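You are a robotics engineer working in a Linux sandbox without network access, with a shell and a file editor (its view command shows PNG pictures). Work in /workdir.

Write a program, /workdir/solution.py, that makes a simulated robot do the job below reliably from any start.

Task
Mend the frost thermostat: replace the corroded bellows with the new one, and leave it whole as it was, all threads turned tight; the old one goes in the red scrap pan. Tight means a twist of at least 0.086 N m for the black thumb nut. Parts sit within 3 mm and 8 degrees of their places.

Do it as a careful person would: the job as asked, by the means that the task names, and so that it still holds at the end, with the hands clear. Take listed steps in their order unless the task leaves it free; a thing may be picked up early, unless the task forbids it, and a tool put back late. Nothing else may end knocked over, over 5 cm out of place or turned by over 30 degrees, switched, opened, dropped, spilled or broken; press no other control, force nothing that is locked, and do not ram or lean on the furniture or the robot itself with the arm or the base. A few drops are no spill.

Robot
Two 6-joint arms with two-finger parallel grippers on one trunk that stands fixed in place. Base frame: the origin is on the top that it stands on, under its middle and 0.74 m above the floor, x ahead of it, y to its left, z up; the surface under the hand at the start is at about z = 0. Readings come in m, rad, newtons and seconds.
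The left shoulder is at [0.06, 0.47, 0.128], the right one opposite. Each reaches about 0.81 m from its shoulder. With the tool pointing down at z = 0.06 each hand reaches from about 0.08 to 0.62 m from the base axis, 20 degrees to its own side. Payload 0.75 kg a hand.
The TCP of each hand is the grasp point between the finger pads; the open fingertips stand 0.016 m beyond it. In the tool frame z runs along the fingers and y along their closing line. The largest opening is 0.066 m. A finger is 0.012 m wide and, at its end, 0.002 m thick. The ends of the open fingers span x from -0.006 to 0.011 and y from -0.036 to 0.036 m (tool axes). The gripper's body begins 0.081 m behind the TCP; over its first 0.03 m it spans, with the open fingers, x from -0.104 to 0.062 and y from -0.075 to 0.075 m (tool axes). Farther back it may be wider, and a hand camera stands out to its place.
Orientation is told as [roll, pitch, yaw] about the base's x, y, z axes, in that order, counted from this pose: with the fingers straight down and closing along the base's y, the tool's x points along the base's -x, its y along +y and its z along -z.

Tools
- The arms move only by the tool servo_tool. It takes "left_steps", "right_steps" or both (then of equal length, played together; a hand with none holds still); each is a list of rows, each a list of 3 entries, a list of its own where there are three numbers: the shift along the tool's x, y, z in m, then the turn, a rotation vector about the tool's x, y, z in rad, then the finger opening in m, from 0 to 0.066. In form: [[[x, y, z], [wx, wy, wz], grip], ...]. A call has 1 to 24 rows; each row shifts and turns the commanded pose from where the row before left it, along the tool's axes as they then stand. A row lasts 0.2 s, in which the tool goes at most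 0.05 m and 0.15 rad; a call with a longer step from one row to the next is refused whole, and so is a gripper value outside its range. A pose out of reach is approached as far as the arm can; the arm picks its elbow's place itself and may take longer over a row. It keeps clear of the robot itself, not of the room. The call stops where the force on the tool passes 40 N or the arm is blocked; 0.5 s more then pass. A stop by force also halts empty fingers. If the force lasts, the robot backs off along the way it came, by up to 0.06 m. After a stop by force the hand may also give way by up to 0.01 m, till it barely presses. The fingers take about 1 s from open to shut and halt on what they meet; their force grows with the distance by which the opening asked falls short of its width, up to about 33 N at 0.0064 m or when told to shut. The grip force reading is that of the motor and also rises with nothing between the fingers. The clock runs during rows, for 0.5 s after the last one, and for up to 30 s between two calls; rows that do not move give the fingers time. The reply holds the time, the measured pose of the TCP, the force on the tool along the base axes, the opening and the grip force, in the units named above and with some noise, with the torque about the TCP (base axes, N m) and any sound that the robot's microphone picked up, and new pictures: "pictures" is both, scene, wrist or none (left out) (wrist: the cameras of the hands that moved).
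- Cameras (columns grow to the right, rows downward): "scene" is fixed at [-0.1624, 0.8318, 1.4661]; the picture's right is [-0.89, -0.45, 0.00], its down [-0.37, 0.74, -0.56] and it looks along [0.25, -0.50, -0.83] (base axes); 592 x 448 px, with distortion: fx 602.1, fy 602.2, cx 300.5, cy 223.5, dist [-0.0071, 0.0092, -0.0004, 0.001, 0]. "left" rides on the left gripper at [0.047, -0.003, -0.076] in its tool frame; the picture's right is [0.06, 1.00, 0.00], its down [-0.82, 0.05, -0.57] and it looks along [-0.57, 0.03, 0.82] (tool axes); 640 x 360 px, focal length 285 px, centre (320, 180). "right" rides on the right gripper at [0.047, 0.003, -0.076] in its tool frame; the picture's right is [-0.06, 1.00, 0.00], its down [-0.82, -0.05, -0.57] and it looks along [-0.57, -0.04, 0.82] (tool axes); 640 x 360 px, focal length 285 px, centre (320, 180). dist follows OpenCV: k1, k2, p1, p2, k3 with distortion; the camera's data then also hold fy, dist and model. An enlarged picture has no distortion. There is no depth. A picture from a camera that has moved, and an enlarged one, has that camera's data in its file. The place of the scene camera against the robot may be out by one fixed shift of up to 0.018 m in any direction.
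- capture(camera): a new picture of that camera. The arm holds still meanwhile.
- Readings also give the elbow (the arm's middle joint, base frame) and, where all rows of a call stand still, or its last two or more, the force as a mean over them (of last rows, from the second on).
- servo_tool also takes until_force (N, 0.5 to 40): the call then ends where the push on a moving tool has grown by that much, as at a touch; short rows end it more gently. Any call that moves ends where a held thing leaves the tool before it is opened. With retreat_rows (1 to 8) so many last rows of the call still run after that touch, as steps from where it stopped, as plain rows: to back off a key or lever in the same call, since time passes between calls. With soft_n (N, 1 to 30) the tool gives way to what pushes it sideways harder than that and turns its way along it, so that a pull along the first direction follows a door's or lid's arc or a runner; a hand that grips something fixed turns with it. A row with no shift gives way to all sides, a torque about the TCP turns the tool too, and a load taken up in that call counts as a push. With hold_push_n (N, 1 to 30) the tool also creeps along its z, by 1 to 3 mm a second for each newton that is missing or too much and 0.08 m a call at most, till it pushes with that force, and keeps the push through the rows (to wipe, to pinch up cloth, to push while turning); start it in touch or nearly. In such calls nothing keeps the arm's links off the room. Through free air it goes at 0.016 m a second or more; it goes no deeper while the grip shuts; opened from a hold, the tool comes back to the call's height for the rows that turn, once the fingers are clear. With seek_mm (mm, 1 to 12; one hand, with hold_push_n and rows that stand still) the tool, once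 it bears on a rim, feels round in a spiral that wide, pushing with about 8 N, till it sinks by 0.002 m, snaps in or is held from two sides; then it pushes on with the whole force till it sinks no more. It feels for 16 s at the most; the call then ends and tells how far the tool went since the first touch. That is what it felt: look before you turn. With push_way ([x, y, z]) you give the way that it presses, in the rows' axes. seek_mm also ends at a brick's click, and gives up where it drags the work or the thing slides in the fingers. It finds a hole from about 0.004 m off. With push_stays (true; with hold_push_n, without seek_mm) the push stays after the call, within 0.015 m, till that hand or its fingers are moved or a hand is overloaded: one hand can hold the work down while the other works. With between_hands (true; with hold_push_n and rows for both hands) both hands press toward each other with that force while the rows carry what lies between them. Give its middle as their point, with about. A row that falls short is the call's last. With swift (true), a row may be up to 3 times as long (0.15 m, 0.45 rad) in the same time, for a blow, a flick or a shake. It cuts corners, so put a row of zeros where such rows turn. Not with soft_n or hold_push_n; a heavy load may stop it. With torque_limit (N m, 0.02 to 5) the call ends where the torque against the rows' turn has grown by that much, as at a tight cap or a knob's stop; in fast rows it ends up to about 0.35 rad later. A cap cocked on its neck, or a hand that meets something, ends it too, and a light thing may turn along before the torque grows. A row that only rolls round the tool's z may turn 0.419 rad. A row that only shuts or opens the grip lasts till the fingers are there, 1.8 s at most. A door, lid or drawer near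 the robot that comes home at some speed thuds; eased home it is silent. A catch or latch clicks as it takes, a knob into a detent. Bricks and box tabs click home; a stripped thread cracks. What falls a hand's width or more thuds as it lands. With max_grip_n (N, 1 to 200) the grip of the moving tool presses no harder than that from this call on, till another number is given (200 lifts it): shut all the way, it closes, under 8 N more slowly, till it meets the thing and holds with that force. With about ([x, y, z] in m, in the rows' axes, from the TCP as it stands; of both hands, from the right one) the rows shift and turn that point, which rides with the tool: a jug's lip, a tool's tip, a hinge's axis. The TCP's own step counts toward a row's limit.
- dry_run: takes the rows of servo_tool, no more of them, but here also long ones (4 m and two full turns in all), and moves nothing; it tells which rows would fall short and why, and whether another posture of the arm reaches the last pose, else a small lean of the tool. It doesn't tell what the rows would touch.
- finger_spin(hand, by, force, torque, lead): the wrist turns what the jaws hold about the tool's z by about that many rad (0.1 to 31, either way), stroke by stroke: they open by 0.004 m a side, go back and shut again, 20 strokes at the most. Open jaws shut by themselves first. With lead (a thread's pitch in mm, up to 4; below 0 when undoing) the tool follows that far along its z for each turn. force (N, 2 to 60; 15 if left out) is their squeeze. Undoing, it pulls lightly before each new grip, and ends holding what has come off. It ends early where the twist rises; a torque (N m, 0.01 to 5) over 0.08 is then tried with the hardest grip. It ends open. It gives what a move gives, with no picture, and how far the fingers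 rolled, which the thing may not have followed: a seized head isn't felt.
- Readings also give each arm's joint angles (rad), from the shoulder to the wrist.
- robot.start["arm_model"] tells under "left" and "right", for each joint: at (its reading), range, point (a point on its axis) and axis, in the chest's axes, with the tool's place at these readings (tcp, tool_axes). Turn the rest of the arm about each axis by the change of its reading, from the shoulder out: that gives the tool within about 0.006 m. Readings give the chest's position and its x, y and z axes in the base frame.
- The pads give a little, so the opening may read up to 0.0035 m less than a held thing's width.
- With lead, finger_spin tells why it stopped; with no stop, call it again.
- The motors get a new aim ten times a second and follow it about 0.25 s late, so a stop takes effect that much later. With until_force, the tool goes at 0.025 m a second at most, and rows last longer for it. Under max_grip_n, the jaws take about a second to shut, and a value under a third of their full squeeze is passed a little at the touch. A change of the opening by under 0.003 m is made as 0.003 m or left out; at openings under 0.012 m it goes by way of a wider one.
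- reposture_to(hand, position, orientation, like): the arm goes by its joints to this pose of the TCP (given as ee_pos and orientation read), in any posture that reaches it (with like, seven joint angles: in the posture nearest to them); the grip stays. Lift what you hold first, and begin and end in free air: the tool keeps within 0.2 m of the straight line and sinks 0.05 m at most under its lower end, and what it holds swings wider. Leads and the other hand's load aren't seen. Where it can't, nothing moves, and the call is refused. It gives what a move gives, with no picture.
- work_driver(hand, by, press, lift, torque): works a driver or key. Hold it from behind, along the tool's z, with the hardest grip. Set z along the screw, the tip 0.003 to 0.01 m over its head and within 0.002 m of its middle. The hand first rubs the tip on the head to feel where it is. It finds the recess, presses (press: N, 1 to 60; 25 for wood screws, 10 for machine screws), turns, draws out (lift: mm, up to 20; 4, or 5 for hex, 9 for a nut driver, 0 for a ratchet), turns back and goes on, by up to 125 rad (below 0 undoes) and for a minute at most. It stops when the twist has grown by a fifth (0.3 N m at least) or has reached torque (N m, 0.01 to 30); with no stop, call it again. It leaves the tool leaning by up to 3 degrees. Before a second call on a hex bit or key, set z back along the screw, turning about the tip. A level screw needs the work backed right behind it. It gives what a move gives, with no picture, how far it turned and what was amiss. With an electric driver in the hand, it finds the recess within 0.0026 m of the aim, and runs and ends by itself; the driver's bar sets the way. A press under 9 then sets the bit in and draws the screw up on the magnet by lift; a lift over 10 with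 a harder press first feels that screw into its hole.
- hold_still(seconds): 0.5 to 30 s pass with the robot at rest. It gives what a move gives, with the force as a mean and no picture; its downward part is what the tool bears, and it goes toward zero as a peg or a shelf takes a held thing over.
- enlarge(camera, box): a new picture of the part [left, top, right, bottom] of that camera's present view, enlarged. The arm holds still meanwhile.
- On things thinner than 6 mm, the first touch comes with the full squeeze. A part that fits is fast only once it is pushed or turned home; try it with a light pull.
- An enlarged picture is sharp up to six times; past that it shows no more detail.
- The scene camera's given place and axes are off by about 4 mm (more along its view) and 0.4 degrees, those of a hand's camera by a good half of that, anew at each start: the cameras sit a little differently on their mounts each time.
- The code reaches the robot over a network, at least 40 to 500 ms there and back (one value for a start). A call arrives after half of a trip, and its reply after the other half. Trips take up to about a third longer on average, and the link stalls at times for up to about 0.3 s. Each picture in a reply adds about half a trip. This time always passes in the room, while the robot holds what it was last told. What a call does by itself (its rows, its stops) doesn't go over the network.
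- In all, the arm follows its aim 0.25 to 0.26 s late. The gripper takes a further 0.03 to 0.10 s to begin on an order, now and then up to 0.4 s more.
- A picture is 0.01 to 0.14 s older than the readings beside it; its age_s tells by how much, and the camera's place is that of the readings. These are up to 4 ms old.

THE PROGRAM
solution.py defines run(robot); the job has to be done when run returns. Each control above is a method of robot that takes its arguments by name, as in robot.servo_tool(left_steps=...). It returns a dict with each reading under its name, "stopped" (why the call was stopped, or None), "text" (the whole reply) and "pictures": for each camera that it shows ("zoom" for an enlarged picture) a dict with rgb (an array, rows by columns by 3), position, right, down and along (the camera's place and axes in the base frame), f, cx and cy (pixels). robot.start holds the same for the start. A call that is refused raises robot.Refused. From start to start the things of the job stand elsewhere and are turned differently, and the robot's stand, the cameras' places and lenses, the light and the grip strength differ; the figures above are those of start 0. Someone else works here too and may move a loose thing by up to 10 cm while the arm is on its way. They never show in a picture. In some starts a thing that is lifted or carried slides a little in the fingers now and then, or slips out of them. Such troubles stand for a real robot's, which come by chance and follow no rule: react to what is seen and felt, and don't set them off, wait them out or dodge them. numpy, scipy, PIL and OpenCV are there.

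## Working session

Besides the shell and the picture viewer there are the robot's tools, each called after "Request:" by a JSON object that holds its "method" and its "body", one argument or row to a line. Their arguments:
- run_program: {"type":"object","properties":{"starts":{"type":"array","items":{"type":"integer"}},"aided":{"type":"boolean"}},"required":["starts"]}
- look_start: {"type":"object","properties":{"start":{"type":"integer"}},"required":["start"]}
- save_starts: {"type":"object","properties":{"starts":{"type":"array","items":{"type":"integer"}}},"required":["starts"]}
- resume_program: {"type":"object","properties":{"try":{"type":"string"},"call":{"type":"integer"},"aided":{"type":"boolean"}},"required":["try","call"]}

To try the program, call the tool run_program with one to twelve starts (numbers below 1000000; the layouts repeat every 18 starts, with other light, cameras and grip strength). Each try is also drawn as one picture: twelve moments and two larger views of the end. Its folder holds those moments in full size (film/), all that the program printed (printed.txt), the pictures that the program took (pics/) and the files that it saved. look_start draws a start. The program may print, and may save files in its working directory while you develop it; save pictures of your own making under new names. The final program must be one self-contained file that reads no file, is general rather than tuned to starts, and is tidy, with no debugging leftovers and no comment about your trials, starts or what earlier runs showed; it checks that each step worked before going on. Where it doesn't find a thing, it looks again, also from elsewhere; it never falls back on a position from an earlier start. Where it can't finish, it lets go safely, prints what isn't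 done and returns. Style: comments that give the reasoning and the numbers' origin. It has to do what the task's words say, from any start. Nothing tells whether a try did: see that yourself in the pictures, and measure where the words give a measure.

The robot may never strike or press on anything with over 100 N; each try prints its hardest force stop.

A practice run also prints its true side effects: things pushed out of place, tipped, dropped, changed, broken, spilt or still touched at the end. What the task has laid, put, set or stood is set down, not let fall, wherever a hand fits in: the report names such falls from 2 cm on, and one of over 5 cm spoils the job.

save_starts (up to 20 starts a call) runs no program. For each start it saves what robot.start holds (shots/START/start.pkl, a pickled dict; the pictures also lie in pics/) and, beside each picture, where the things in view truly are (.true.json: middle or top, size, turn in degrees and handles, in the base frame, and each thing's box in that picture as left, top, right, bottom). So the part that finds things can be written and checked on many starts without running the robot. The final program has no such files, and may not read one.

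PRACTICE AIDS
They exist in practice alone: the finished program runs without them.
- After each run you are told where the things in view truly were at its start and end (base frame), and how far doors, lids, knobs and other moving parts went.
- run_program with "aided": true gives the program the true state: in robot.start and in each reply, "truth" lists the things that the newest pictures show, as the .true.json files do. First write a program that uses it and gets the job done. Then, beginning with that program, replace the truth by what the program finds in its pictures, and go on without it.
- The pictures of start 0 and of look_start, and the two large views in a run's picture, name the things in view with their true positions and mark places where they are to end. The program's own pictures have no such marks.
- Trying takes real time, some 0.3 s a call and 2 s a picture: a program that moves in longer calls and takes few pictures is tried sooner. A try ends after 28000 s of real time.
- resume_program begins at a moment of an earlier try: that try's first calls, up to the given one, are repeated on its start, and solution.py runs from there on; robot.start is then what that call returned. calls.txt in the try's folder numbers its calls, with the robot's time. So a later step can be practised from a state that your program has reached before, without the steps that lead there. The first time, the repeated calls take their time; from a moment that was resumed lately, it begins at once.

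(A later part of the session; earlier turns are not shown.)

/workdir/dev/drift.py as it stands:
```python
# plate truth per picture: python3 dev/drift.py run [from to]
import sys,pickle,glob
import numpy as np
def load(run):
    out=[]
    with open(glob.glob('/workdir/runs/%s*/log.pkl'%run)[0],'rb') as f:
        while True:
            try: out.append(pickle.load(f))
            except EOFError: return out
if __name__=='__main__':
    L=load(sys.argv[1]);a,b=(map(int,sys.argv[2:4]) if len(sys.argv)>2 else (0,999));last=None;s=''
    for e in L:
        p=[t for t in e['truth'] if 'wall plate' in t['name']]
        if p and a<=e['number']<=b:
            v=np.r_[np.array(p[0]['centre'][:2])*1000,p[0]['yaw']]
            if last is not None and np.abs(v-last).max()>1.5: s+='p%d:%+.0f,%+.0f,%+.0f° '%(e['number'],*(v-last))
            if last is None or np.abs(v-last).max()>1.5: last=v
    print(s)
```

```bash
cd /workdir && cat src/30_world.py; cat dev/hook.py; cat dev/r1.py
```

```text
# ---------------------------------------------------------------- what is where

def spread(sideways, up, tilt, turn):
    """Standard deviations (mm, mm, degrees, degrees) as a covariance of the six errors of a pose."""
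    return np.diag(np.array([sideways * MM, sideways * MM, up * MM, tilt * DEG, tilt * DEG, turn * DEG]) ** 2)


def level(T, doubt):
    """Takes a doubt from level axes to the axes of pose T."""
    A = block_diag(T[:3, :3].T, T[:3, :3].T)
    return A @ doubt @ A.T


STANDING, FITTED, RIGID = spread(0, 0.3, 0.15, 0), spread(0.3, 0.3, 0.4, 0.5), spread(0, 0, 0, 0)
# Between flat pads a thing can slide two ways and pivot one way; tool axes, about the pads' middle.
PLAY, PADS = np.diag(np.array([0.5 * MM, 0.12 * MM, 0.5 * MM, 0.25 * DEG, 0.7 * DEG, 0.3 * DEG]) ** 2), shift(2, 0, 11)

# The hand, in mm along the tool's axes, measured in pictures. A finger widens and thickens from its tip.
TIP, TIP_X = 17, (-2.2, 8.1)
HAND = np.array([(x, y, -86, 16) for x in (-8, 10) for y in np.linspace(-62, 62, 7)]            # rail
                + [(30, 0, -88, 16), (48, 0, -88, 17)]                                          # camera
                + [(x, y, -124, 30) for x in (-88, -55) for y in (-8, 8)]                       # bracket
                + [(0, 0, z, 38) for z in (-125, -165, -205)]) * MM


def finger(side, opening):
    """Points on the skin of one finger."""
    return np.array([(x, side * (opening / 2 / MM + y), TIP - 72 * part)
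                     for part in (0, 0.08, 0.18, 0.3, 0.45, 0.62, 0.8, 1.0, 1.2)
                     for x in np.linspace(TIP_X[0] - 20 * min(part, 1), TIP_X[1] + 25 * min(part, 1), 3)
                     for y in (0, 2 + 20 * part)]) * MM


def spheres(arm, q, opening):
    """The arm at angles q as rows of x, y, z and radius."""
    T, joints, _ = arm.kin.chain(q + arm.offset)
    skin = np.vstack([finger(side, opening) for side in (-1, 1)])
    links = np.vstack([np.linspace(joints[1], joints[2], 6), np.linspace(joints[2], joints[4], 7)[1:]])
    return np.vstack([np.c_[apply(T, skin), np.zeros(len(skin))], np.c_[apply(T, HAND[:, :3]), HAND[:, 3]],
                      np.c_[links, [0.06] + [0.045] * 4 + [0.06] + [0.045] * 6]])


def apart(balls, others):
    """The least gap between two arms' spheres, less a margin; the fingers are better known than the rest."""
    radii = balls[:, 3:] + others[:, 3]
    return (cdist(balls[:, :3], others[:, :3]) - radii - np.where(radii > 0, 12, 5) * MM).min()


Fit = namedtuple("Fit", "twist errors learnt detail share")
Guess = namedtuple("Guess", "bonus T doubt picture share", defaults=(0.0,))


class Thing:
    """Something that stands on the table or rides on its parent, which is another thing or an arm."""

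    def __init__(self, name, solids=(), grips=(), margin=0.0, clear=0, is_round=False, look_alike=360, home=None, topples=()):
        self.name, self.solids, self.margin, self.is_round = name, solids, margin * MM, is_round
        self.grips, self.grip = grips, grips[0] if grips else None
        self.parent, self.local, self.loose = None, None, True
        self.clear, self.look_alike, self.home = clear, look_alike, home
        # What the model's own faults leave, however many edges are seen. A rough model is also given a margin of room.
        self.faults = spread(*np.maximum([0.12, 0.12, 0.15, 0.15], min(margin, 7) * np.array([1, 1, 0.4, 0.4])))
        if solids:
            self.skin = np.vstack([solid.outline(np.array([0, 0, 9.0]), 8 * MM)[:, :3] for solid in solids])
            self.size, self.extent = np.ptp(self.skin[:, :2], axis=0).max(), np.linalg.norm(self.skin, axis=1).max()
            self.rests = [np.eye(4)] + [self.resting(rot(np.array(turn) * DEG)) for turn in topples]

    def resting(self, R):
        """Its pose when it is turned by R and rests on the origin."""
        skin = self.skin @ R.T
        return pose(R, -np.r_[(skin.min(0) + skin.max(0))[:2] / 2, skin[:, 2].min()])

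    @property
    def T(self):
        return self.local if self.parent is None else self.parent.T @ self.local

    @property
    def root(self):
        """The thing or arm that carries it all."""
        return self if self.parent is None else getattr(self.parent, "root", self.parent)

    def correct(self, error):
        if self.local is not None:
            self.local = twisted(self.local, error)


class World:
    """Keeps the poses of arms, cameras and things in one Kalman filter.

    The hands' readings are some degrees off, so what counts is a thing's pose against the hand, and
    each picture corrects both.
    """

    def __init__(self, robot, things):
        start = robot.start
        self.robot, self.all_things = robot, things
        self.landmark = things[0]        # the parts have their homes on it, and its many edges help any picture that shows it
        self.arms = [Arm(robot, name, start, start["arm_model"][name]) for name in ("left", "right")]
        self.scene = Thing("scene")
        for arm, other in zip(self.arms, self.arms[::-1]):
            arm.other, arm.camera = other, Thing(arm.name)
        self.nodes = self.arms + [arm.camera for arm in self.arms] + [self.scene] + things
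        self.P = np.zeros((6 * len(self.nodes),) * 2)
        # The doubts of cameras and joints follow what the robot's description says of their errors.
        self.put(self.scene, None, Picture(start["pictures"]["scene"]).told, spread(10, 10, 0.4, 0.4))
        for arm in self.arms:
            self.put(arm.camera, arm, inv(arm.T) @ Picture(start["pictures"][arm.name]).told, spread(2, 3.5, 0.25, 0.25))
            self.loosen(arm, np.diag(np.array([0.6, 0.6, 0.6, 1.8, 1.8, 1.8]) * DEG) ** 2)

    @property
    def things(self):
        return [thing for thing in self.all_things if thing.root in self.arms or thing.root.local is not None]

    def family(self, thing):
        return [thing] + [member for child in self.all_things if child.parent is thing for member in self.family(child)]

    def slot(self, node):
        return slice(6 * self.nodes.index(node), 6 * self.nodes.index(node) + 6)

    def loosen(self, node, doubt):
        self.P[self.slot(node), self.slot(node)] += doubt

    def put(self, thing, parent, local, doubt):
        thing.parent, thing.local = parent, local
        self.P[self.slot(thing)] = self.P[:, self.slot(thing)] = 0
        self.loosen(thing, doubt)

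    def slope(self, node):
        """How the errors of all poses and joints add up to a twist of this node along its own axes."""
        slope = np.zeros((6, len(self.P)))
        if node in self.arms:
            T, J = node.kin.jacobian(node.q + node.offset)
            slope[:, self.slot(node)] = block_diag(T[:3, :3].T, T[:3, :3].T) @ J
            return slope
        slope[:, self.slot(node)] = np.eye(6)
        return slope if node.parent is None else slope + adjoint(inv(node.local)) @ self.slope(node.parent)

    def picture(self, camera, zoom_on=None):
        """A new picture with the arms masked out; enlarged on the given points, if any."""
        C, arm = inv(camera.T), camera.parent
        if zoom_on is None:
            picture = Picture(self.robot.capture(camera=camera.name)["pictures"][camera.name])
        else:
            whole = Picture(self.robot.start["pictures"][camera.name])
            at = whole.pixels(apply(C, zoom_on))
            half = whole.size / 2 * np.clip(((np.ptp(at, axis=0) + 40) / whole.size).max(), 0.3, 0.99)
            middle = np.clip((at.min(0) + at.max(0)) / 2, half, whole.size - half)
            window = [int(edge) for edge in np.r_[middle - half, middle + half]]
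            picture = Picture(self.robot.enlarge(camera=camera.name, box=window)["pictures"]["zoom"])
        picture.camera = camera
        for other in self.arms:
            hulls = [apply(other.T, finger(side, other.width)[:, None] + CUBE * [2.5, 1.5, 2] * MM).reshape(-1, 3) for side in (-1, 1)]
            if other is not arm:
                hulls += [ball[:3] + CUBE * (0.8 * ball[3] + 5 * MM) for ball in spheres(other, other.q, other.width) if ball[3]]
            for hull in hulls:
                if apply(C, hull)[:, 2].min() > 0:
                    picture.hide(apply(C, hull))
        if arm:
            # The gears give with posture and load, so the joints' offsets wander as the arm moves.
            turned = np.abs(arm.q - arm.seen_at)
            wander = 0.02 + 0.06 * min(norm(turned[:5]), 1) + 0.08 * np.minimum(10 * turned, 1) * [0.3, 0.3, 0.3, 1, 1, 1.5]
            self.loosen(arm, np.diag(wander * DEG) ** 2)
            arm.seen_at = arm.q
        return picture

    def shapes(self, camera, group):
        """All things in a camera's axes, those of the group first."""
        things = group + [thing for thing in self.things if thing not in group]
        return [(lit(thing.solids, thing.T), inv(camera.T) @ thing.T) for thing in things]

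    def fit(self, picture, group, unseen=0.3):
        """Fit a group of things to the picture, and work out what that would tell of all poses."""
        C = picture.camera.T
        G = np.vstack([self.slope(thing) - adjoint(inv(thing.T) @ C) @ self.slope(picture.camera) for thing in group])
        # Distance is judged by size, and sizes are known to some thousandths.
        depth = np.concatenate([np.r_[0.004 * (inv(thing.T) @ C)[:3, 3], 0, 0, 0] for thing in group])
        gain = self.P @ G.T
        doubt = G @ gain + np.outer(depth, depth) + block_diag(*[thing.faults for thing in group])
        twist, information, detail, share = track(picture, self.shapes(picture.camera, group), len(group), doubt, unseen)
        learnt = gain @ np.linalg.solve(np.eye(len(doubt)) + information @ doubt, information) @ gain.T
        return Fit(twist, gain @ np.linalg.solve(doubt, twist), learnt, detail, share)

    def observe(self, picture, group, need=0.6, unseen=0.3):
        """Learn from the picture if it agrees well enough with a group of things. Tells if it does."""
        for again in (True, False):
            fit = self.fit(picture, group, unseen)
            self.share = fit.share  # DEV
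            if fit.share < need:
                return False
            for node in self.nodes:
                node.correct(fit.errors[self.slot(node)])
            # A large correction is only roughly linear: fit once more from there.
            if not again or norm(fit.twist[:3]) < 4 * MM and norm(fit.twist[3:6]) < 2 * DEG:
                self.P -= (fit.learnt + fit.learnt.T) / 2
                return True

    def ground(self, thing):
        """The shapes on which a part may come to lie."""
        return [(other.solids, other.T) for other in self.things if thing.home is not None and other is not thing and other.root not in self.arms]

    def candidates(self, thing, pictures, centre, radius, rest=np.eye(4), allowed=lambda places: True):
        """The spots where the colours of these pictures together would have a thing lie in this resting pose, as (fit, spot)."""
        family = self.family(thing)
        shapes = [(lit(member.solids, rest), rest @ self.within(thing, member)) for member in family]
        size = np.ptp(np.vstack([apply(T, member.skin) for member, (_, T) in zip(family, shapes)])[:, :2], axis=0).max()
        turns = 24 if not thing.is_round else 1 if abs(rest[2, 2]) > 0.99 else 12
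        return vote([(picture, picture.camera.T) for picture in pictures], shapes, size, centre, radius, self.ground(thing), turns, allowed)

    def within(self, thing, member):
        return np.eye(4) if member is thing else self.within(thing, member.parent) @ member.local

    def guesses(self, thing, picture, centre, radius, fallen, last):
        """Poses that a thing may have in a picture, with a bonus for the likely ones."""
        for twin in self.things:
            if twin.solids is thing.solids and twin is not thing:
                picture.hide(apply(inv(picture.camera.T) @ twin.T, 1.2 * twin.skin))
        if fallen:
            yield Guess(0.1, last, level(last, STANDING + spread(4, 0, 0, 4)), picture)
        if fallen and thing.home is not None:
            home = self.landmark.T @ thing.home
            yield Guess(0.1, raised(home, 2), spread(2, 4, 3, 3), picture)
            # A part that has missed its place may lie aslant on it.
            for T in self.leaning(thing, home, np.eye(4)) if norm((last - home)[:2, 3]) < 20 * MM else ():
                yield Guess(-0.02, T, level(T, spread(4, 3, 9, 9)), picture)
        for rest in thing.rests if fallen else thing.rests[:1]:
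            lying = abs(rest[2, 2]) < 0.99
            slack = (0.05 + 0.07 * lying * thing.is_round) * thing.size / MM
            for order, (fit, spot) in enumerate(self.candidates(thing, [picture], centre, radius, rest)):
                doubt = level(rest, STANDING + spread(slack, min(0.4 * spot[2, 3] / MM, 3), 0, 4 + 5 * lying))
                # Colours tell little of which way round a thing stands; its edges do.
                for turn in range(0, 360, 30 if lying and thing.is_round else thing.look_alike) if fit > 0.4 - 0.1 * fallen else ():
                    T = spot @ flat(0, 0, turn * DEG) @ rest
                    # Where they do not either, it is likeliest to have turned least.
                    yield Guess(0.2 * fit + (0.01 * np.cos(yaw_of(inv(last) @ T)) if fallen else 0), T, doubt, picture)
                if fallen and fit > 0.3 and order < 2:
                    for T in self.leaning(thing, spot, rest):
                        yield Guess(0.2 * fit - 0.08 - 2 * T[2, 3], T, level(T, spread(0.1 * thing.size / MM, 3, 9, 9)), picture)

    def leaning(self, thing, spot, rest):
        """Tilted poses near a spot in which a part would rest against something."""
        ground = self.ground(thing)
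        for bearing in np.arange(8) * np.pi / 4 if ground else ():
            for tilt in (17, 40):
                T = spot @ thing.resting(rot(tilt * DEG * rot([0, 0, bearing])[:, 0]) @ rest[:3, :3])
                skin = apply(T, thing.skin)
                # Where the colours put it is rough, so it may lie on the table as well as on what is under that place.
                for height in {0.0, round(float((surface(ground, skin[:, :2])[0].clip(0) - skin[:, 2]).max() + spot[2, 3]), 2)}:
                    lift = shift(z=(height - spot[2, 3]) / MM)
                    if -8 * MM < min(solid.distance(apply(inv(S) @ lift, skin)).min() for solids, S in ground for solid in solids) < 6 * MM:
                        yield lift @ T

    def rank(self, thing, guesses, close=False):
        """Fit a thing from each guess, and keep the best few unlike results."""
        fits, best, marks = [], [], thing.size * np.vstack([np.zeros(3), np.eye(3)[2 * thing.is_round:]])
        family = self.family(thing)
        for guess in guesses:
            self.put(thing, None, guess.T, guess.doubt)
            fit = self.fit(guess.picture, family)
            thing.correct(fit.errors[self.slot(thing)])
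            # A part's outline can be the same either way up. In a close picture its faint edges and its colours tell which.
            colours = guess.picture.filled(self.shapes(guess.picture.camera, family), len(family), thing.skin) if close else 0
            score = fit.share + guess.bonus + (0.6 if close else 0.1) * fit.detail + 0.8 * colours
            fits.append((score, guess._replace(T=thing.T, share=fit.share)))
        for _, guess in sorted(fits, key=lambda fit: -fit[0]):
            if len(best) < 8 and all(np.abs(apply(guess.T, marks) - apply(other.T, marks)).max() > 0.15 * thing.size for other in best):
                best.append(guess)
        print("     rank", thing.name, " | ".join("%.2f %.2f b%.2f t%.0f %s" % (s, g.share, g.bonus, tilt_of(g.T) / DEG, F(g.T[:3, 3] / MM, 0)) for s, g in sorted(fits, key=lambda entry: -entry[0]) if any(g is b for b in best[:3])), len(fits)) if best and best[0].share > 0.5 else 0  # DEV
        return best

    def locate(self, thing, pictures, centre, radius, fallen=False, enlarge=False):
        """Search the pictures for a thing within radius of centre. An enlarged picture can bear out a weak find."""
        before, last = (thing.parent, thing.local, STANDING), thing.T
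        guesses = self.rank(thing, [guess for picture in pictures for guess in self.guesses(thing, picture, centre, radius, fallen, last)])
        guesses = self.rank(thing, guesses)
        if enlarge and guesses and guesses[0].share > 0.47:
            close = self.picture(guesses[0].picture.camera, apply(guesses[0].T, thing.skin))
            rivals = [guess for guess in guesses if guess.share > 0.4 and norm((guess.T - guesses[0].T)[:3, 3]) < thing.size]
            guesses = self.rank(thing, [guess._replace(picture=close) for guess in rivals], close=True)
        if guesses and guesses[0].share > (0.68 if enlarge else 0.72):
            # The picture is to tell where the thing is, and not where the camera is.
            _, T, doubt, picture, _ = guesses[0]
            self.put(thing, None, T, doubt + level(T, spread(2 if enlarge else 25, 0, 0, 2 if enlarge else 4)))
            if self.observe(picture, self.family(thing)):
                return True
        self.put(thing, *before)
        return False


# ================================================================ DEV HOOKS
import pickle, time, sys, traceback
np.set_printoptions(precision=2, suppress=True, linewidth=200)
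import builtins
DEVLOG = [None]


def print(*a, **k):
    a = [F(x, 2 if np.abs(x).max() < 1 else 1) if isinstance(x, (np.ndarray, float, np.floating)) else x for x in a]
    builtins.print(*a, file=DEVLOG[0] or sys.stdout, flush=True)


def F(v, n=1):
    return ",".join("%.*f" % (n, x) for x in np.ravel(v))


TRUE_NAMES = {"thermostat": "thermostat wall plate", "cover": "vented cover", "knob": "temperature knob", "bridge": "switch bridge"}


class Spy:
    def __init__(self, robot):
        self.robot, self.start, self.Refused, self.n, self.truth, self.t = robot, robot.start, robot.Refused, 0, [], 0

    def __getattr__(self, name):
        def call(**kw):
            r = getattr(self.robot, name)(**kw)
            self.n += 1; self.reply = r
            self.t = r.get("t", self.t)
            if r.get("truth"): self.truth = r["truth"]
            if r.get("pictures"): self.last = r
            if r.get("stopped") or "heard" in r["text"] or "as far as" in r["text"] or name in ("reposture_to", "finger_spin") or "seek_mm" in kw:
                print("   [%d]" % self.n, name, r.get("stopped"), "|", " | ".join(l for l in r["text"].split("\n") if not l.startswith(("left", "right", "chest", "t:")))[:400])
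            return r
        return call


def state_of(job):
    for arm in job.arms: arm.hold_of = next((i + 100 * k for i, t in enumerate(job.all_things) for k, g in enumerate(list(t.grips) + [g.narrow for g in t.grips]) if g is arm.hold), -1) if arm.hold else None
    ix = lambda n: None if n is None else job.nodes.index(n)
    return dict(P=job.P.copy(), nodes=[{k: getattr(n, k) for k in ("aim", "ease", "ease_doubt", "offset", "opening", "told_opening", "seen_at", "q", "width", "hold_of", "astray")} if n in job.arms
                                       else (ix(n.parent), n.local) for n in job.nodes], turns=[job.turns_up[n] for n in job.nuts],
                more=dict(origin=job.origin, bench=job.bench, dial=dict(job.dial.__dict__), snapped=[ix(n) for n in job.snapped], lost=[ix(n) for n in job.lost]))


def restore(job, d):
    job.P = d["P"].copy(); job.turns_up = dict(zip(job.nuts, d.get("turns", (0, 0))))
    for n, s in zip(job.nodes, d["nodes"]):
        if n in job.arms:
            n.__dict__.update(s); i = s.get("hold_of"); n.told_opening = s.get("told_opening", n.opening)
            n.hold = None if i is None else SPINDLE_GRIP if i < 0 else (lambda gs: gs + [g.narrow for g in gs])(job.all_things[i % 100].grips)[i // 100]
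        else: n.parent, n.local = None if s[0] is None else job.nodes[s[0]], s[1]
    m = d.get("more")
    if m:
        job.origin, job.bench = m["origin"], m["bench"]; job.dial.__dict__.update(m["dial"])
        job.snapped, job.lost = [job.nodes[i] for i in m["snapped"]], [job.nodes[i] for i in m["lost"]]
    else: job.origin = job.bench = job.plate.local


def mark(job, name):
    print("MARK", name, "call", job.robot.n, "t", job.robot.t)
    pickle.dump(dict(state_of(job), call=job.robot.n), open("state_%s.pkl" % name, "wb"))


def true_of(job, thing):
    name = TRUE_NAMES.get(thing.name, thing.name)
    c = [t for t in job.robot.truth if "centre" in t and (t["name"].endswith(name) or name == "thumb nut" and "nut" in t["name"])]
    return min(c, key=lambda t: norm(np.array(t["centre"][:2]) - thing.T[:2, 3])) if c else None


def tl(job):
    print("   truth", [(t["name"].split()[-1], [round(c * 1000) for c in t["centre"]], t["yaw"], t.get("tilt")) for t in job.robot.truth if t["name"] not in ("leaflet", "scrap pan", "red scrap pan", "spares tray")])


_picture, _observe, _COUNT = World.picture, World.observe, [0]


def picture_(self, camera, zoom_on=None):
    p = _picture(self, camera, zoom_on)
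    _COUNT[0] += 1
    p.number = _COUNT[0]
    p.canvas = cv2.resize(p.rgb, None, fx=1.5, fy=1.5, interpolation=cv2.INTER_CUBIC)[..., ::-1].copy()
    cv2.drawContours(p.canvas, cv2.findContours(cv2.resize(p.hidden, None, fx=1.5, fy=1.5), cv2.RETR_LIST, cv2.CHAIN_APPROX_SIMPLE)[0], -1, (255, 128, 0), 1)
    p.path = "v_%03d_%s.jpg" % (p.number, camera.name)
    cv2.imwrite(p.path, p.canvas)
    data = dict(list(self.robot.last["pictures"].values())[0]); data["rgb"] = cv2.imencode(".png", data["rgb"])[1]
    with open("log.pkl", "ab") as f:
        pickle.dump(dict(number=p.number, call=self.robot.n, camera=camera.name, data=data, state=state_of(self), truth=self.robot.truth, zoom=zoom_on is not None), f)
    return p


def observe_(self, picture, group, need=0.6, unseen=0.3):
    before = inv(picture.camera.T) @ group[0].T
    picture.last = None
    result = _observe(self, picture, group, need, unseen); shares = [self.share]
    if need < 1 and picture.last is not None:
        thing, ok = group[0], shares[-1] >= need
        t = true_of(self, thing)
        d = inv(before) @ inv(picture.camera.T) @ thing.T
        e = "" if t is None else "e %s %.0f" % (F((thing.T[:3, 3] - np.r_[t["centre"][:2], t["foot_top_z"][0]]) * 1000, 0), wrap(yaw_of(thing.T) - t["yaw"] * DEG) / DEG)
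        arm = picture.camera.parent
        if ok or need < 0.61:
            print("  p%d c%d %s %s%s %.2f n=%d d=%s %.1f %s" % (picture.number, self.robot.n, picture.camera.name[0], thing.name.split()[-1][:6], "" if ok else " FAIL", shares[-1], len(picture.last[1]),
                  F(d[:3, 3] * 1000), norm(rotvec(d[:3, :3])) / DEG, e))
            at = np.vstack([f[1] for f in picture.last[0]])
            for a, w in zip(at, picture.last[2]):
                cv2.circle(picture.canvas, tuple(int(v) for v in ((a + .5) * 1.5 - .5) * 16), 12, (0, 0, 255) if not ok else (255, 0, 255) if w > .45 else (0, 200, 255), -1, cv2.LINE_AA, 4)
            cv2.imwrite(picture.path, picture.canvas)
    return result


World.picture, World.observe = picture_, observe_


def begin(robot, resume=None):
    spy = Spy(robot)
    if resume is None:
        return Job(spy)
    run_dir, name = resume
    d = pickle.load(open("/workdir/runs/%s/state_%s.pkl" % (run_dir, name), "rb"))
    spy.start = pickle.load(open("/workdir/runs/%s/start.pkl" % run_dir, "rb"))
    job = Job(spy)
    restore(job, d)
    spy.n = d["call"]
    r = spy.hold_still(seconds=0.5)
    for arm in job.arms: arm.read(r)
    return job


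_run = run


def whole(robot):
    """The real run(), with marks."""
    t0, jobs, attempt, steps = time.time(), [], Job.attempt, Job.steps
    pickle.dump(robot.start, open("start.pkl", "wb"))

    def steps_(self):
        out = []
        for i, (what, step) in enumerate(steps(self)):
            f = lambda step=step: step()
            f.tag = i, what
            out.append((what, f))
        return out

    def attempt_(self, step):
        jobs[:] = [self]
        i, what = getattr(step, "tag", (17, "stand down"))
        mark(self, str(i)); print("STEP", i, what, "real %.0f" % (time.time() - t0))
        return attempt(self, step)
    Job.steps, Job.attempt = steps_, attempt_
    try:
        _run(Spy(robot))
        extra(jobs[0])
    except Exception:
        print(traceback.format_exc()); builtins.print("EXC", traceback.format_exc().strip().split("\n")[-1])
    print("END calls", jobs[0].robot.n, "pictures", _COUNT[0], "real %.0f" % (time.time() - t0))
    text = open("dev.txt").read()
    builtins.print("troubles", text.count("TROUBLE"), [l for l in text.split("\n") if l.startswith(("The ", "Stopped"))])


def run(robot):
    DEVLOG[0] = open("dev.txt", "w")
    if (RESUME, FIRST, LAST) == (None, 0, 99):
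        return whole(robot)
    job = begin(robot, RESUME)
    pickle.dump(job.robot.start, open("start.pkl", "wb"))
    t0 = time.time()
    steps = job.steps()
    try:
        for i, (what, step) in enumerate(steps):
            if FIRST <= i < LAST:
                mark(job, str(i)); print("STEP", i, what, "real %.0f" % (time.time() - t0))
                job.attempt(step)
        mark(job, str(min(LAST, len(steps))))
        if LAST >= len(steps): job.attempt(job.stand_down)
        extra(job)
    except Exception:
        print(traceback.format_exc()); builtins.print("EXC", traceback.format_exc().strip().split("\n")[-1])
    print("END calls", job.robot.n, "pictures", _COUNT[0], "real %.0f" % (time.time() - t0))


RESUME, FIRST, LAST = None, 0, 99


def extra(job):
    pass
def extra(job):
    job.robot.capture(camera="scene"); tl(job)
```

```bash
cd /workdir && grep -n "MARK\|TROUBLE" runs/083_start721/dev.txt | cut -c1-150; awk '/^MARK 11/{c++} c==1' runs/083_start721/dev.txt | head -120 | cut -c1-200
```

```text
1:MARK 0 call 0 t 0
24:MARK 1 call 6 t 12.2
40:MARK 2 call 27 t 65.3
62:MARK 3 call 67 t 150.2
83:MARK 4 call 103 t 229.0
132:MARK 5 call 215 t 434.0
177:MARK 6 call 318 t 625.1
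185:MARK 7 call 333 t 653.4
195:MARK 8 call 349 t 684.9
197:MARK 9 call 349 t 684.9
222:MARK 10 call 380 t 734.7
241:MARK 11 call 404 t 772.9
335:   TROUBLE the thermostat is not where it was
414:   TROUBLE the thumb nut does not get tight
516:   TROUBLE the thumb nut does not get tight
600:   TROUBLE the thermostat is not where it was
668:   TROUBLE the thumb nut does not get tight
728:MARK 12 call 1400 t 2579.8
789:MARK 13 call 1518 t 2792.8
813:   TROUBLE the new bellows is not to be seen in its place
834:   TROUBLE the new bellows is not to be seen in its place
835:MARK 17 call 1551 t 2865.6
837:MARK 4 call 1553 t 2871.9
883:MARK 5 call 1660 t 3066.8
930:MARK 6 call 1773 t 3276.8
938:MARK 7 call 1786 t 3305.8
940:MARK 8 call 1786 t 3305.8
947:   TROUBLE the new bellows is not where it was
962:MARK 9 call 1807 t 3335.1
1006:MARK 10 call 1859 t 3437.2
1027:MARK 11 call 1883 t 3475.3
1087:MARK 12 call 1997 t 3691.8
1093:   TROUBLE the thumb nut is not where it was
1159:MARK 13 call 2129 t 3925.9
1167:MARK 14 call 2132 t 3930.9
1188:MARK 15 call 2160 t 3976.3
1219:MARK 16 call 2192 t 4024.7
1226:MARK 17 call 2205 t 4052.1
MARK 11 call 404 t 772.9
STEP 11 screw on one nut real 1386
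  p93 c406 r thermo 0.90 n=101 d=-0.6,-1.1,0.4 0.2 e -0,-3,-0 0
  p93 c406 r nut 0.95 n=37 d=1.1,-0.8,-0.0 0.1 e 1,-4,0 112
   hover 0.1,1.5,1.4 -0.03,0.13,-0.07 0.0,-1.2,-0.2,0.1,-0.3,-0.0
   shut thumb nut 0.0139
  p94 c414 r nut 0.88 n=25 d=-0.3,-0.3,-0.3 0.0 e 0,-4,0 112
  p94 c414 r thermo 0.90 n=79 d=0.2,-0.1,-0.1 0.0 e -1,-4,-0 0
  p95 c416 r nut 0.88 n=25 d=0.0,0.0,-0.1 0.1 e -1,-4,-0 112
  p95 c416 r thermo 0.97 n=464 d=0.1,0.4,-0.4 0.1 e -0,-4,-0 0
  p96 c418 r nut 0.88 n=25 d=0.0,0.0,-0.1 0.0 e -0,-4,0 113
  p96 c418 r thermo 0.96 n=429 d=-0.1,-0.1,-0.2 0.0 e -0,-4,-0 0
      come_down 0.18,0.27,-0.17 -0.24,0.15,-0.27
  p97 c421 r nut 0.88 n=25 d=-0.2,-0.3,-0.1 0.1 e -1,-4,2 112
  p97 c421 r thermo 0.95 n=457 d=0.1,-0.1,-0.1 0.1 e -0,-4,-0 0
   insert 0.4,1.5,7.8 0.89,-0.40,0.29 F 2.2,5.5,17.1
      come_down -0.00,-0.47,-0.87 -0.24,-0.03,-0.28
  p98 c425 r nut 0.88 n=25 d=0.3,0.3,0.3 0.1 e -0,-4,0 113
  p98 c425 r thermo FAIL 0.08 n=442 d=-0.0,0.0,-0.0 0.0 e -2,-7,-0 0
  p98 c425 r thermo 0.65 n=410 d=-0.5,3.7,0.2 0.7 e 0,-4,-0 -0
   insert -2.1,-1.4,5.2 0.54,-0.27,0.98 F 2.5,3.4,7.4
  p99 c428 r thermo 0.87 n=185 d=0.4,-1.2,0.0 0.5 e -0,-3,-0 0
   stroke 5.67 3.3,8.4,14.2 -0.34,0.01,0.08 0.1,-0.2,20.2 0.0139 strayed -6.5,-0.1 0.48
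  p100 c432 r thermo 0.72 n=390 d=-0.2,0.1,-0.1 0.1 e -0,-4,-0 0
   shut thumb nut 0.0139
  p101 c440 r thermo 0.86 n=193 d=0.5,-0.7,0.0 0.1 e -1,-4,-0 0
   stroke 4.80 -3.3,-3.1,7.6 0.15,-0.27,0.08 -1.1,-0.3,20.0 0.0139 strayed -7.4,-1.1 0.12
  p102 c444 r thermo 0.71 n=398 d=-0.2,0.3,-0.0 0.2 e -1,-4,-0 0
   shut thumb nut 0.0139
  p103 c451 r thermo 0.84 n=182 d=-0.4,-0.0,-0.0 0.1 e 0,-4,-0 -0
   stroke 3.92 -1.6,-1.5,10.9 -0.07,0.07,0.02 -0.1,-0.2,19.8 0.0139 strayed -7.5,-1.7 -0.12
  p104 c455 r thermo 0.69 n=417 d=-0.5,0.2,0.1 0.1 e 0,-4,-0 -0
   shut thumb nut 0.0139
  p105 c460 r thermo 0.85 n=185 d=-0.4,-0.1,-0.0 0.1 e -0,-4,-0 -0
   stroke 3.04 -1.5,-5.4,10.1 0.25,-0.04,0.00 -0.0,-0.3,20.4 0.0139 strayed -7.7,-0.9 0.10
  p106 c464 r thermo 0.70 n=414 d=-1.0,-0.2,0.0 0.2 e 0,-4,-0 -0
   shut thumb nut 0.0139
  p107 c472 r thermo 0.85 n=206 d=-0.6,0.5,-0.0 0.4 e 0,-4,-0 0
   stroke 2.17 -1.4,1.0,14.2 -0.23,0.18,0.01 -0.6,-0.4,20.0 0.0139 strayed -8.5,-0.0 -0.41
  p108 c476 r thermo 0.69 n=409 d=0.6,1.0,-0.0 0.3 e -1,-4,-0 0
   shut thumb nut 0.0139
  p109 c484 r thermo 0.82 n=204 d=2.2,-0.5,-0.0 0.3 e 0,-5,-0 -0
   stroke 1.30 -2.5,-4.2,7.1 0.38,0.00,0.02 0.2,-0.3,19.7 0.0139 strayed -7.3,0.9 -0.27
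  p110 c488 r thermo 0.71 n=360 d=-1.3,-0.9,0.1 0.1 e 0,-5,-0 0
   shut thumb nut 0.0139
   [492] servo_tool stopped in row 16 (right hand): the torque grew by the amount asked; the commanded pose is now the measured one | stopped in row 16 (right hand): the torque grew by the amount aske
  p111 c493 r thermo FAIL 0.12 n=347 d=-0.0,0.0,0.0 0.0 e 18,2,-0 36
  p111 c493 r thermo FAIL 0.13 n=300 d=-0.0,0.0,0.0 0.0 e 18,2,-0 36
     rank thermostat 0.84 0.80 b0.00 t0 230,-139,0 | 0.39 0.38 b0.00 t0 235,-79,-0 | 0.25 0.24 b0.00 t0 203,-115,-0 33
  p113 c495 r thermo 0.80 n=285 d=0.1,0.2,0.1 0.1 e -1,-4,0 -1
   stroke 0.60 -0.3,-2.5,0.0 0.03,-0.07,-0.08 -0.2,-0.0,19.9 0.0139 strayed -7.5,-0.7 -36.6
  p114 c499 r thermo 0.69 n=268 d=-1.8,-0.3,0.7 0.4 e -0,-5,0 0
   shut thumb nut 0.0139
   [506] servo_tool stopped in row 3 (right hand): the torque grew by the amount asked; the commanded pose is now the measured one | stopped in row 3 (right hand): the torque grew by the amount asked;
  p115 c507 r thermo FAIL 0.49 n=294 d=-0.0,0.0,-0.0 0.0 e -4,-5,0 -8
  p115 c507 r thermo 0.71 n=317 d=-0.8,4.2,-0.4 8.3 e 0,-5,0 1
   stroke 0.56 -2.7,-3.8,0.7 0.16,-0.19,-0.01 0.7,-0.4,20.1 0.0139 strayed 0.1,1.2 8.3
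   [509] servo_tool stopped in row 2 (right hand): the torque grew by the amount asked; the commanded pose is now the measured one | stopped in row 2 (right hand): the torque grew by the amount asked;
  p116 c510 r thermo 0.66 n=350 d=-0.3,-2.6,-0.1 3.2 e 1,-5,0 0
   stroke 0.55 -0.3,-1.7,0.6 0.18,-0.01,-0.05 0.6,-0.4,20.0 0.0139 strayed 0.00,0.00 -3.2
  p117 c514 r thermo 0.81 n=484 d=-0.3,-1.5,-0.2 0.5 e 0,-6,0 1
   shut thumb nut 0.0141
  p118 c522 r thermo FAIL 0.15 n=199 d=0.0,0.0,-0.0 0.0 e -16,-7,0 -32
  p118 c522 r thermo FAIL 0.26 n=174 d=0.0,0.0,-0.0 0.0 e -16,-7,0 -32
     rank thermostat 0.74 0.71 b0.00 t0 247,-135,0 | 0.34 0.32 b0.00 t0 200,-126,0 | 0.27 0.25 b0.00 t0 211,-133,0 35
  p120 c524 r thermo 0.72 n=339 d=0.4,-0.8,-0.1 0.3 e 1,-4,0 0
   stroke 1.31 -1.2,1.1,17.3 -0.19,-0.01,0.00 2.3,-0.4,19.0 0.0139 strayed -2.3,0.5 32.7
  p121 c528 r thermo 0.67 n=310 d=-0.6,-0.2,-0.2 0.2 e 1,-5,0 1
   shut thumb nut 0.0139
  p122 c534 r thermo 0.79 n=346 d=0.1,0.6,0.1 1.3 e -0,-5,0 0
   stroke 1.44 1.4,5.8,24.0 -0.07,0.00,-0.02 0.2,0.1,18.9 0.0139 strayed -0.57,0.18 -1.3
  p123 c538 r thermo 0.75 n=345 d=0.0,-0.2,0.2 0.1 e 1,-5,0 0
   shut thumb nut 0.0139
  p124 c544 r thermo 0.73 n=297 d=1.2,-0.2,-0.1 0.1 e 1,-5,0 1
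   stroke 2.31 1.8,7.3,24.8 -0.16,0.01,-0.03 0.5,-0.5,16.9 0.0139 strayed 0.30,0.58 0.04
  p125 c548 r thermo 0.76 n=357 d=-0.2,-0.6,0.0 0.1 e 1,-5,0 1
   shut thumb nut 0.0139
  p126 c553 r thermo 0.73 n=283 d=1.0,0.2,-0.1 0.2 e 2,-5,0 0
   stroke 3.18 0.4,4.3,22.4 0.13,-0.18,-0.03 0.1,-0.3,17.2 0.0139 strayed 0.30,-0.57 -0.21
  p127 c557 r thermo 0.75 n=344 d=-0.0,0.4,0.1 0.2 e 1,-4,0 1
   shut thumb nut 0.0139
  p128 c565 r thermo 0.72 n=288 d=0.2,-0.7,-0.1 0.1 e 1,-5,0 0
   stroke 4.06 -0.4,-1.9,22.2 0.33,-0.17,-0.04 0.2,-0.4,17.6 0.0139 strayed 1.5,-1.0 -0.02
  p129 c569 r thermo 0.75 n=354 d=-0.5,0.1,0.1 0.0 e 1,-4,0 0
   shut thumb nut 0.0139
  p130 c575 r thermo 0.72 n=308 d=0.9,-1.4,-0.1 0.7 e 2,-5,0 1
   stroke 4.93 -1.8,-3.7,23.0 0.28,-0.16,0.00 1.0,-0.5,17.5 0.0139 strayed 0.9,-1.1 0.74
  p131 c579 r thermo 0.75 n=357 d=-0.4,-0.7,0.0 0.1 e 1,-5,0 1
   shut thumb nut 0.0139
  p132 c585 r thermo FAIL 0.51 n=311 d=0.0,0.0,0.0 0.0 e 1,-5,0 1
  p132 c585 r thermo FAIL 0.48 n=315 d=0.0,0.0,0.0 0.0 e 1,-5,0 1
     rank thermostat 0.54 0.50 b0.00 t0 246,-138,0 | 0.35 0.33 b0.00 t0 212,-88,-0 | 0.16 0.15 b0.00 t0 229,-84,-0 29
  p134 c587 r thermo FAIL 0.57 n=310 d=-0.0,-0.0,-0.0 0.0 e 1,-5,0 0
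  p134 c587 r thermo FAIL 0.57 n=310 d=-0.0,-0.0,-0.0 0.0 e 1,-5,0 0
   TROUBLE the thermostat is not where it was
     rank thermostat 0.77 0.63 b0.11 t0 244,-139,0 | 0.37 0.23 b0.09 t0 248,-142,0 3
     rank thermostat 0.75 0.61 b0.11 t0 244,-139,0 | 0.70 0.55 b0.09 t0 254,-152,0 2
     rank thermostat 1.58 0.56 b0.09 t0 254,-152,0 | 1.56 0.65 b0.11 t0 244,-139,-0 2
   [593] reposture_to None | 
     rank thermostat 0.98 0.83 b0.10 t0 244,-139,0 | 0.40 0.27 b0.07 t0 254,-151,0 3
     rank thermostat 0.98 0.84 b0.10 t0 244,-139,0 | 0.40 0.27 b0.07 t0 254,-152,0 2
     rank thermostat 1.78 0.80 b0.10 t1 243,-139,0 1
  p138 c596 r thermo 0.81 n=914 d=0.4,1.6,-0.0 0.5 e -2,-6,-0 1
  p139 c598 r thermo 0.84 n=459 d=0.2,1.8,0.3 0.2 e -1,-6,-0 0
   hover 2.1,-1.3,3.5 -0.06,0.04,-0.69 0.0,-1.1,-0.7,-0.1,0.4,-0.1
  p140 c601 r thermo 0.75 n=401 d=0.4,0.3,0.1 0.1 e -1,-7,-0 0
   hover -1.3,-0.6,-3.1 0.03,0.17,0.09 0.20,-0.91,0.02,0.31,-0.21,0.03
   shut thumb nut 0.0147
  p141 c610 r thermo 0.95 n=199 d=1.1,-1.4,0.1 0.5 e -0,-5,-0 -0
   stroke 4.72 2.6,6.0,12.2 -0.29,-0.01,0.11 0.6,0.3,19.9 0.0147 strayed -2.5,-4.3 0.54
  p142 c614 r thermo 0.73 n=388 d=0.3,-0.9,-0.3 0.2 e -1,-5,-0 0
   shut thumb nut 0.0147
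  p143 c622 r thermo 0.95 n=203 d=0.5,-0.2,0.1 0.5 e -0,-5,-0 -0
   stroke 3.84 -0.9,-1.2,13.4 -0.37,0.13,0.06 -1.5,0.4,19.8 0.0147 strayed -3.6,-6.3 -0.45
  p144 c626 r thermo 0.69 n=408 d=-0.3,-0.4,-0.1 0.1 e -1,-5,-0 -0
   shut thumb nut 0.0147
  p145 c631 r thermo 0.92 n=207 d=0.3,-0.2,0.1 0.1 e -1,-5,-0 -1
   stroke 2.97 -2.4,-3.5,9.6 0.17,-0.20,0.09 0.1,0.2,19.4 0.0147 strayed -3.6,-6.8 -0.09
  p146 c635 r thermo 0.69 n=419 d=-0.3,0.4,-0.0 0.1 e -1,-5,-0 -1
   shut thumb nut 0.0147
```

```bash
cd /workdir && cat dev/jolt2.py; cat dev/st.py
```

```text
# share of the seated bellows in the pictures taken while the nuts go on
exec(open('/workdir/dev/st.py').read())
import re,os,builtins
for d in sys.argv[1:]:
    run=os.path.basename(d); text=open(d+'/dev.txt').read(); L={e['number']:e for e in load(run)}
    r=R();r.start=pickle.load(open(d+'/start.pkl','rb'));job=Job(r)
    seg=re.search(r'STEP 11 .*?(?=\nSTEP|\Z)',text,re.S)
    if not seg: continue
    seg=seg[0]; seg=seg[seg.index('   stroke'):] if '   stroke' in seg else ''
    out=[]
    for n in list(dict.fromkeys(int(x) for x in re.findall(r'\n  p(\d+) ',seg)))[:5:2]:
        e=L[n]
        if e['zoom'] or n+1 not in L: continue
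        restore(job,e['state']);dd=dict(e['data']);dd['rgb']=cv2.imdecode(dd['rgb'],1);r.capture=lambda camera:dict(pictures={camera:dd})
        cam=[a.camera for a in job.arms if a.name==e['camera']][0];p=job.picture(cam)
        job.confirm(p,job.plate,level(job.plate.T,spread(6,0,0,5)))
        p.last=None;s=job.fit(p,[job.new],.8).share;k=0 if p.last is None else len(p.last[1])
        out.append('%.2f/%d b%.2f'%(s,k,job.fit(p,[job.bridge],.8).share))
    builtins.print(run[:3],run[9:],'  '.join(out),flush=True)
# offline: job = state(run, mark or picture number)
import pickle,sys,glob
sys.path.insert(0,'/workdir/dev')
exec(''.join(open(f).read() for f in sorted(glob.glob('/workdir/src/*.py'))))
exec(open('/workdir/dev/hook.py').read().split('_picture, _observe')[0])
from drift import load
class R: Refused=Exception
def state(run,mark=None,pic=None):
    d=glob.glob('/workdir/runs/%s*'%run)[0]
    r=R();r.start=pickle.load(open(d+'/start.pkl','rb'));job=Job(r)
    if pic is None: restore(job,pickle.load(open(d+'/state_%s.pkl'%mark,'rb')));return job
    e=[e for e in load(run) if e['number']==pic][0];restore(job,e['state'])
    data=dict(e['data']);data['rgb']=cv2.imdecode(data['rgb'],1)
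    class Cam:
        def capture(s,camera): return dict(pictures={camera:data})
        def enlarge(s,camera,box): return dict(pictures={'zoom':data})
    r.capture=Cam().capture;r.enlarge=Cam().enlarge;r.truth=e['truth']
    cam=job.scene if e['camera']=='scene' else [a.camera for a in job.arms if a.name==e['camera']][0]
    return job,job.picture(cam)
```

```bash
cd /workdir && cat dev/moved.py dev/mkstate.py; python3 dev/moved.py runs/083_start720 runs/083_start730 runs/083_start731 runs/083_start727 2>&1 | cut -c1-220 | head -60
```

```text
# how often a part that someone has moved has no workable hold
exec(open('/workdir/dev/st.py').read())
rng=np.random.default_rng(int(sys.argv[1])); N=int(sys.argv[2])
def true_gap(job,thing,T):
    pts=apply(T,thing.skin*[1,1,0]+[0,0,5*MM])
    return min(s.distance(apply(inv(o.T),pts)).min() for o in job.things if o is not thing and o.root not in job.arms for s in o.solids)
CASES=(('nuts[0]',11),('nuts[1]',12))
if __name__=='__main__':
  for run in sys.argv[3:]:
    line=run
    for name,m in CASES:
        job=state(run,m); thing=eval('job.'+name); T0=thing.T
        for arm in job.arms: arm.q=arm.rest; arm.opening=arm.width=OPEN
        bad=[];n=0
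        while n<N:
            d=rng.uniform(0.04,0.10); a=rng.uniform(0,2*np.pi)
            T=flat(T0[0,3]+d*np.cos(a),T0[1,3]+d*np.sin(a),yaw_of(T0)+rng.uniform(-.5,.5))
            g=true_gap(job,thing,T)
            if g<10*MM: continue
            n+=1; thing.local=T
            if not any(job.strain(arm,thing.T@G,grip.opening,grip.rise,grip.give)<np.inf for grip in thing.grips+[g.narrow for g in thing.grips] for _,G in grip.poses for arm in job.arms):
                bad.append('(%.0f,%.0f,y%.0f g%.0f)'%(T[0,3]/MM,T[1,3]/MM,yaw_of(T)/DEG,g/MM))
        line+=' | %s %d %s'%(name,len(bad),''.join(bad[:3]))
    print(line,flush=True)
# python3 dev/mkstate.py run picture_number... -> state_pN.pkl from the picture log
import pickle,sys,glob
d=glob.glob('/workdir/runs/%s*'%sys.argv[1])[0]
f=open(d+'/log.pkl','rb')
while True:
    try: e=pickle.load(f)
    except EOFError: break
    if str(e['number']) in sys.argv[2:]:
        pickle.dump(dict(e['state'],call=e['call']),open(d+'/state_p%d.pkl'%e['number'],'wb'))
        print(e['number'],'call',e['call'],[t for t in e['truth'] if 'nut' in t['name'] or 'plate' in t['name']])
Traceback (most recent call last):
  File "/workdir/dev/moved.py", line 3, in <module>
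    rng=np.random.default_rng(int(sys.argv[1])); N=int(sys.argv[2])
                              ~~~^^^^^^^^^^^^^
ValueError: invalid literal for int() with base 10: 'runs/083_start720'
```

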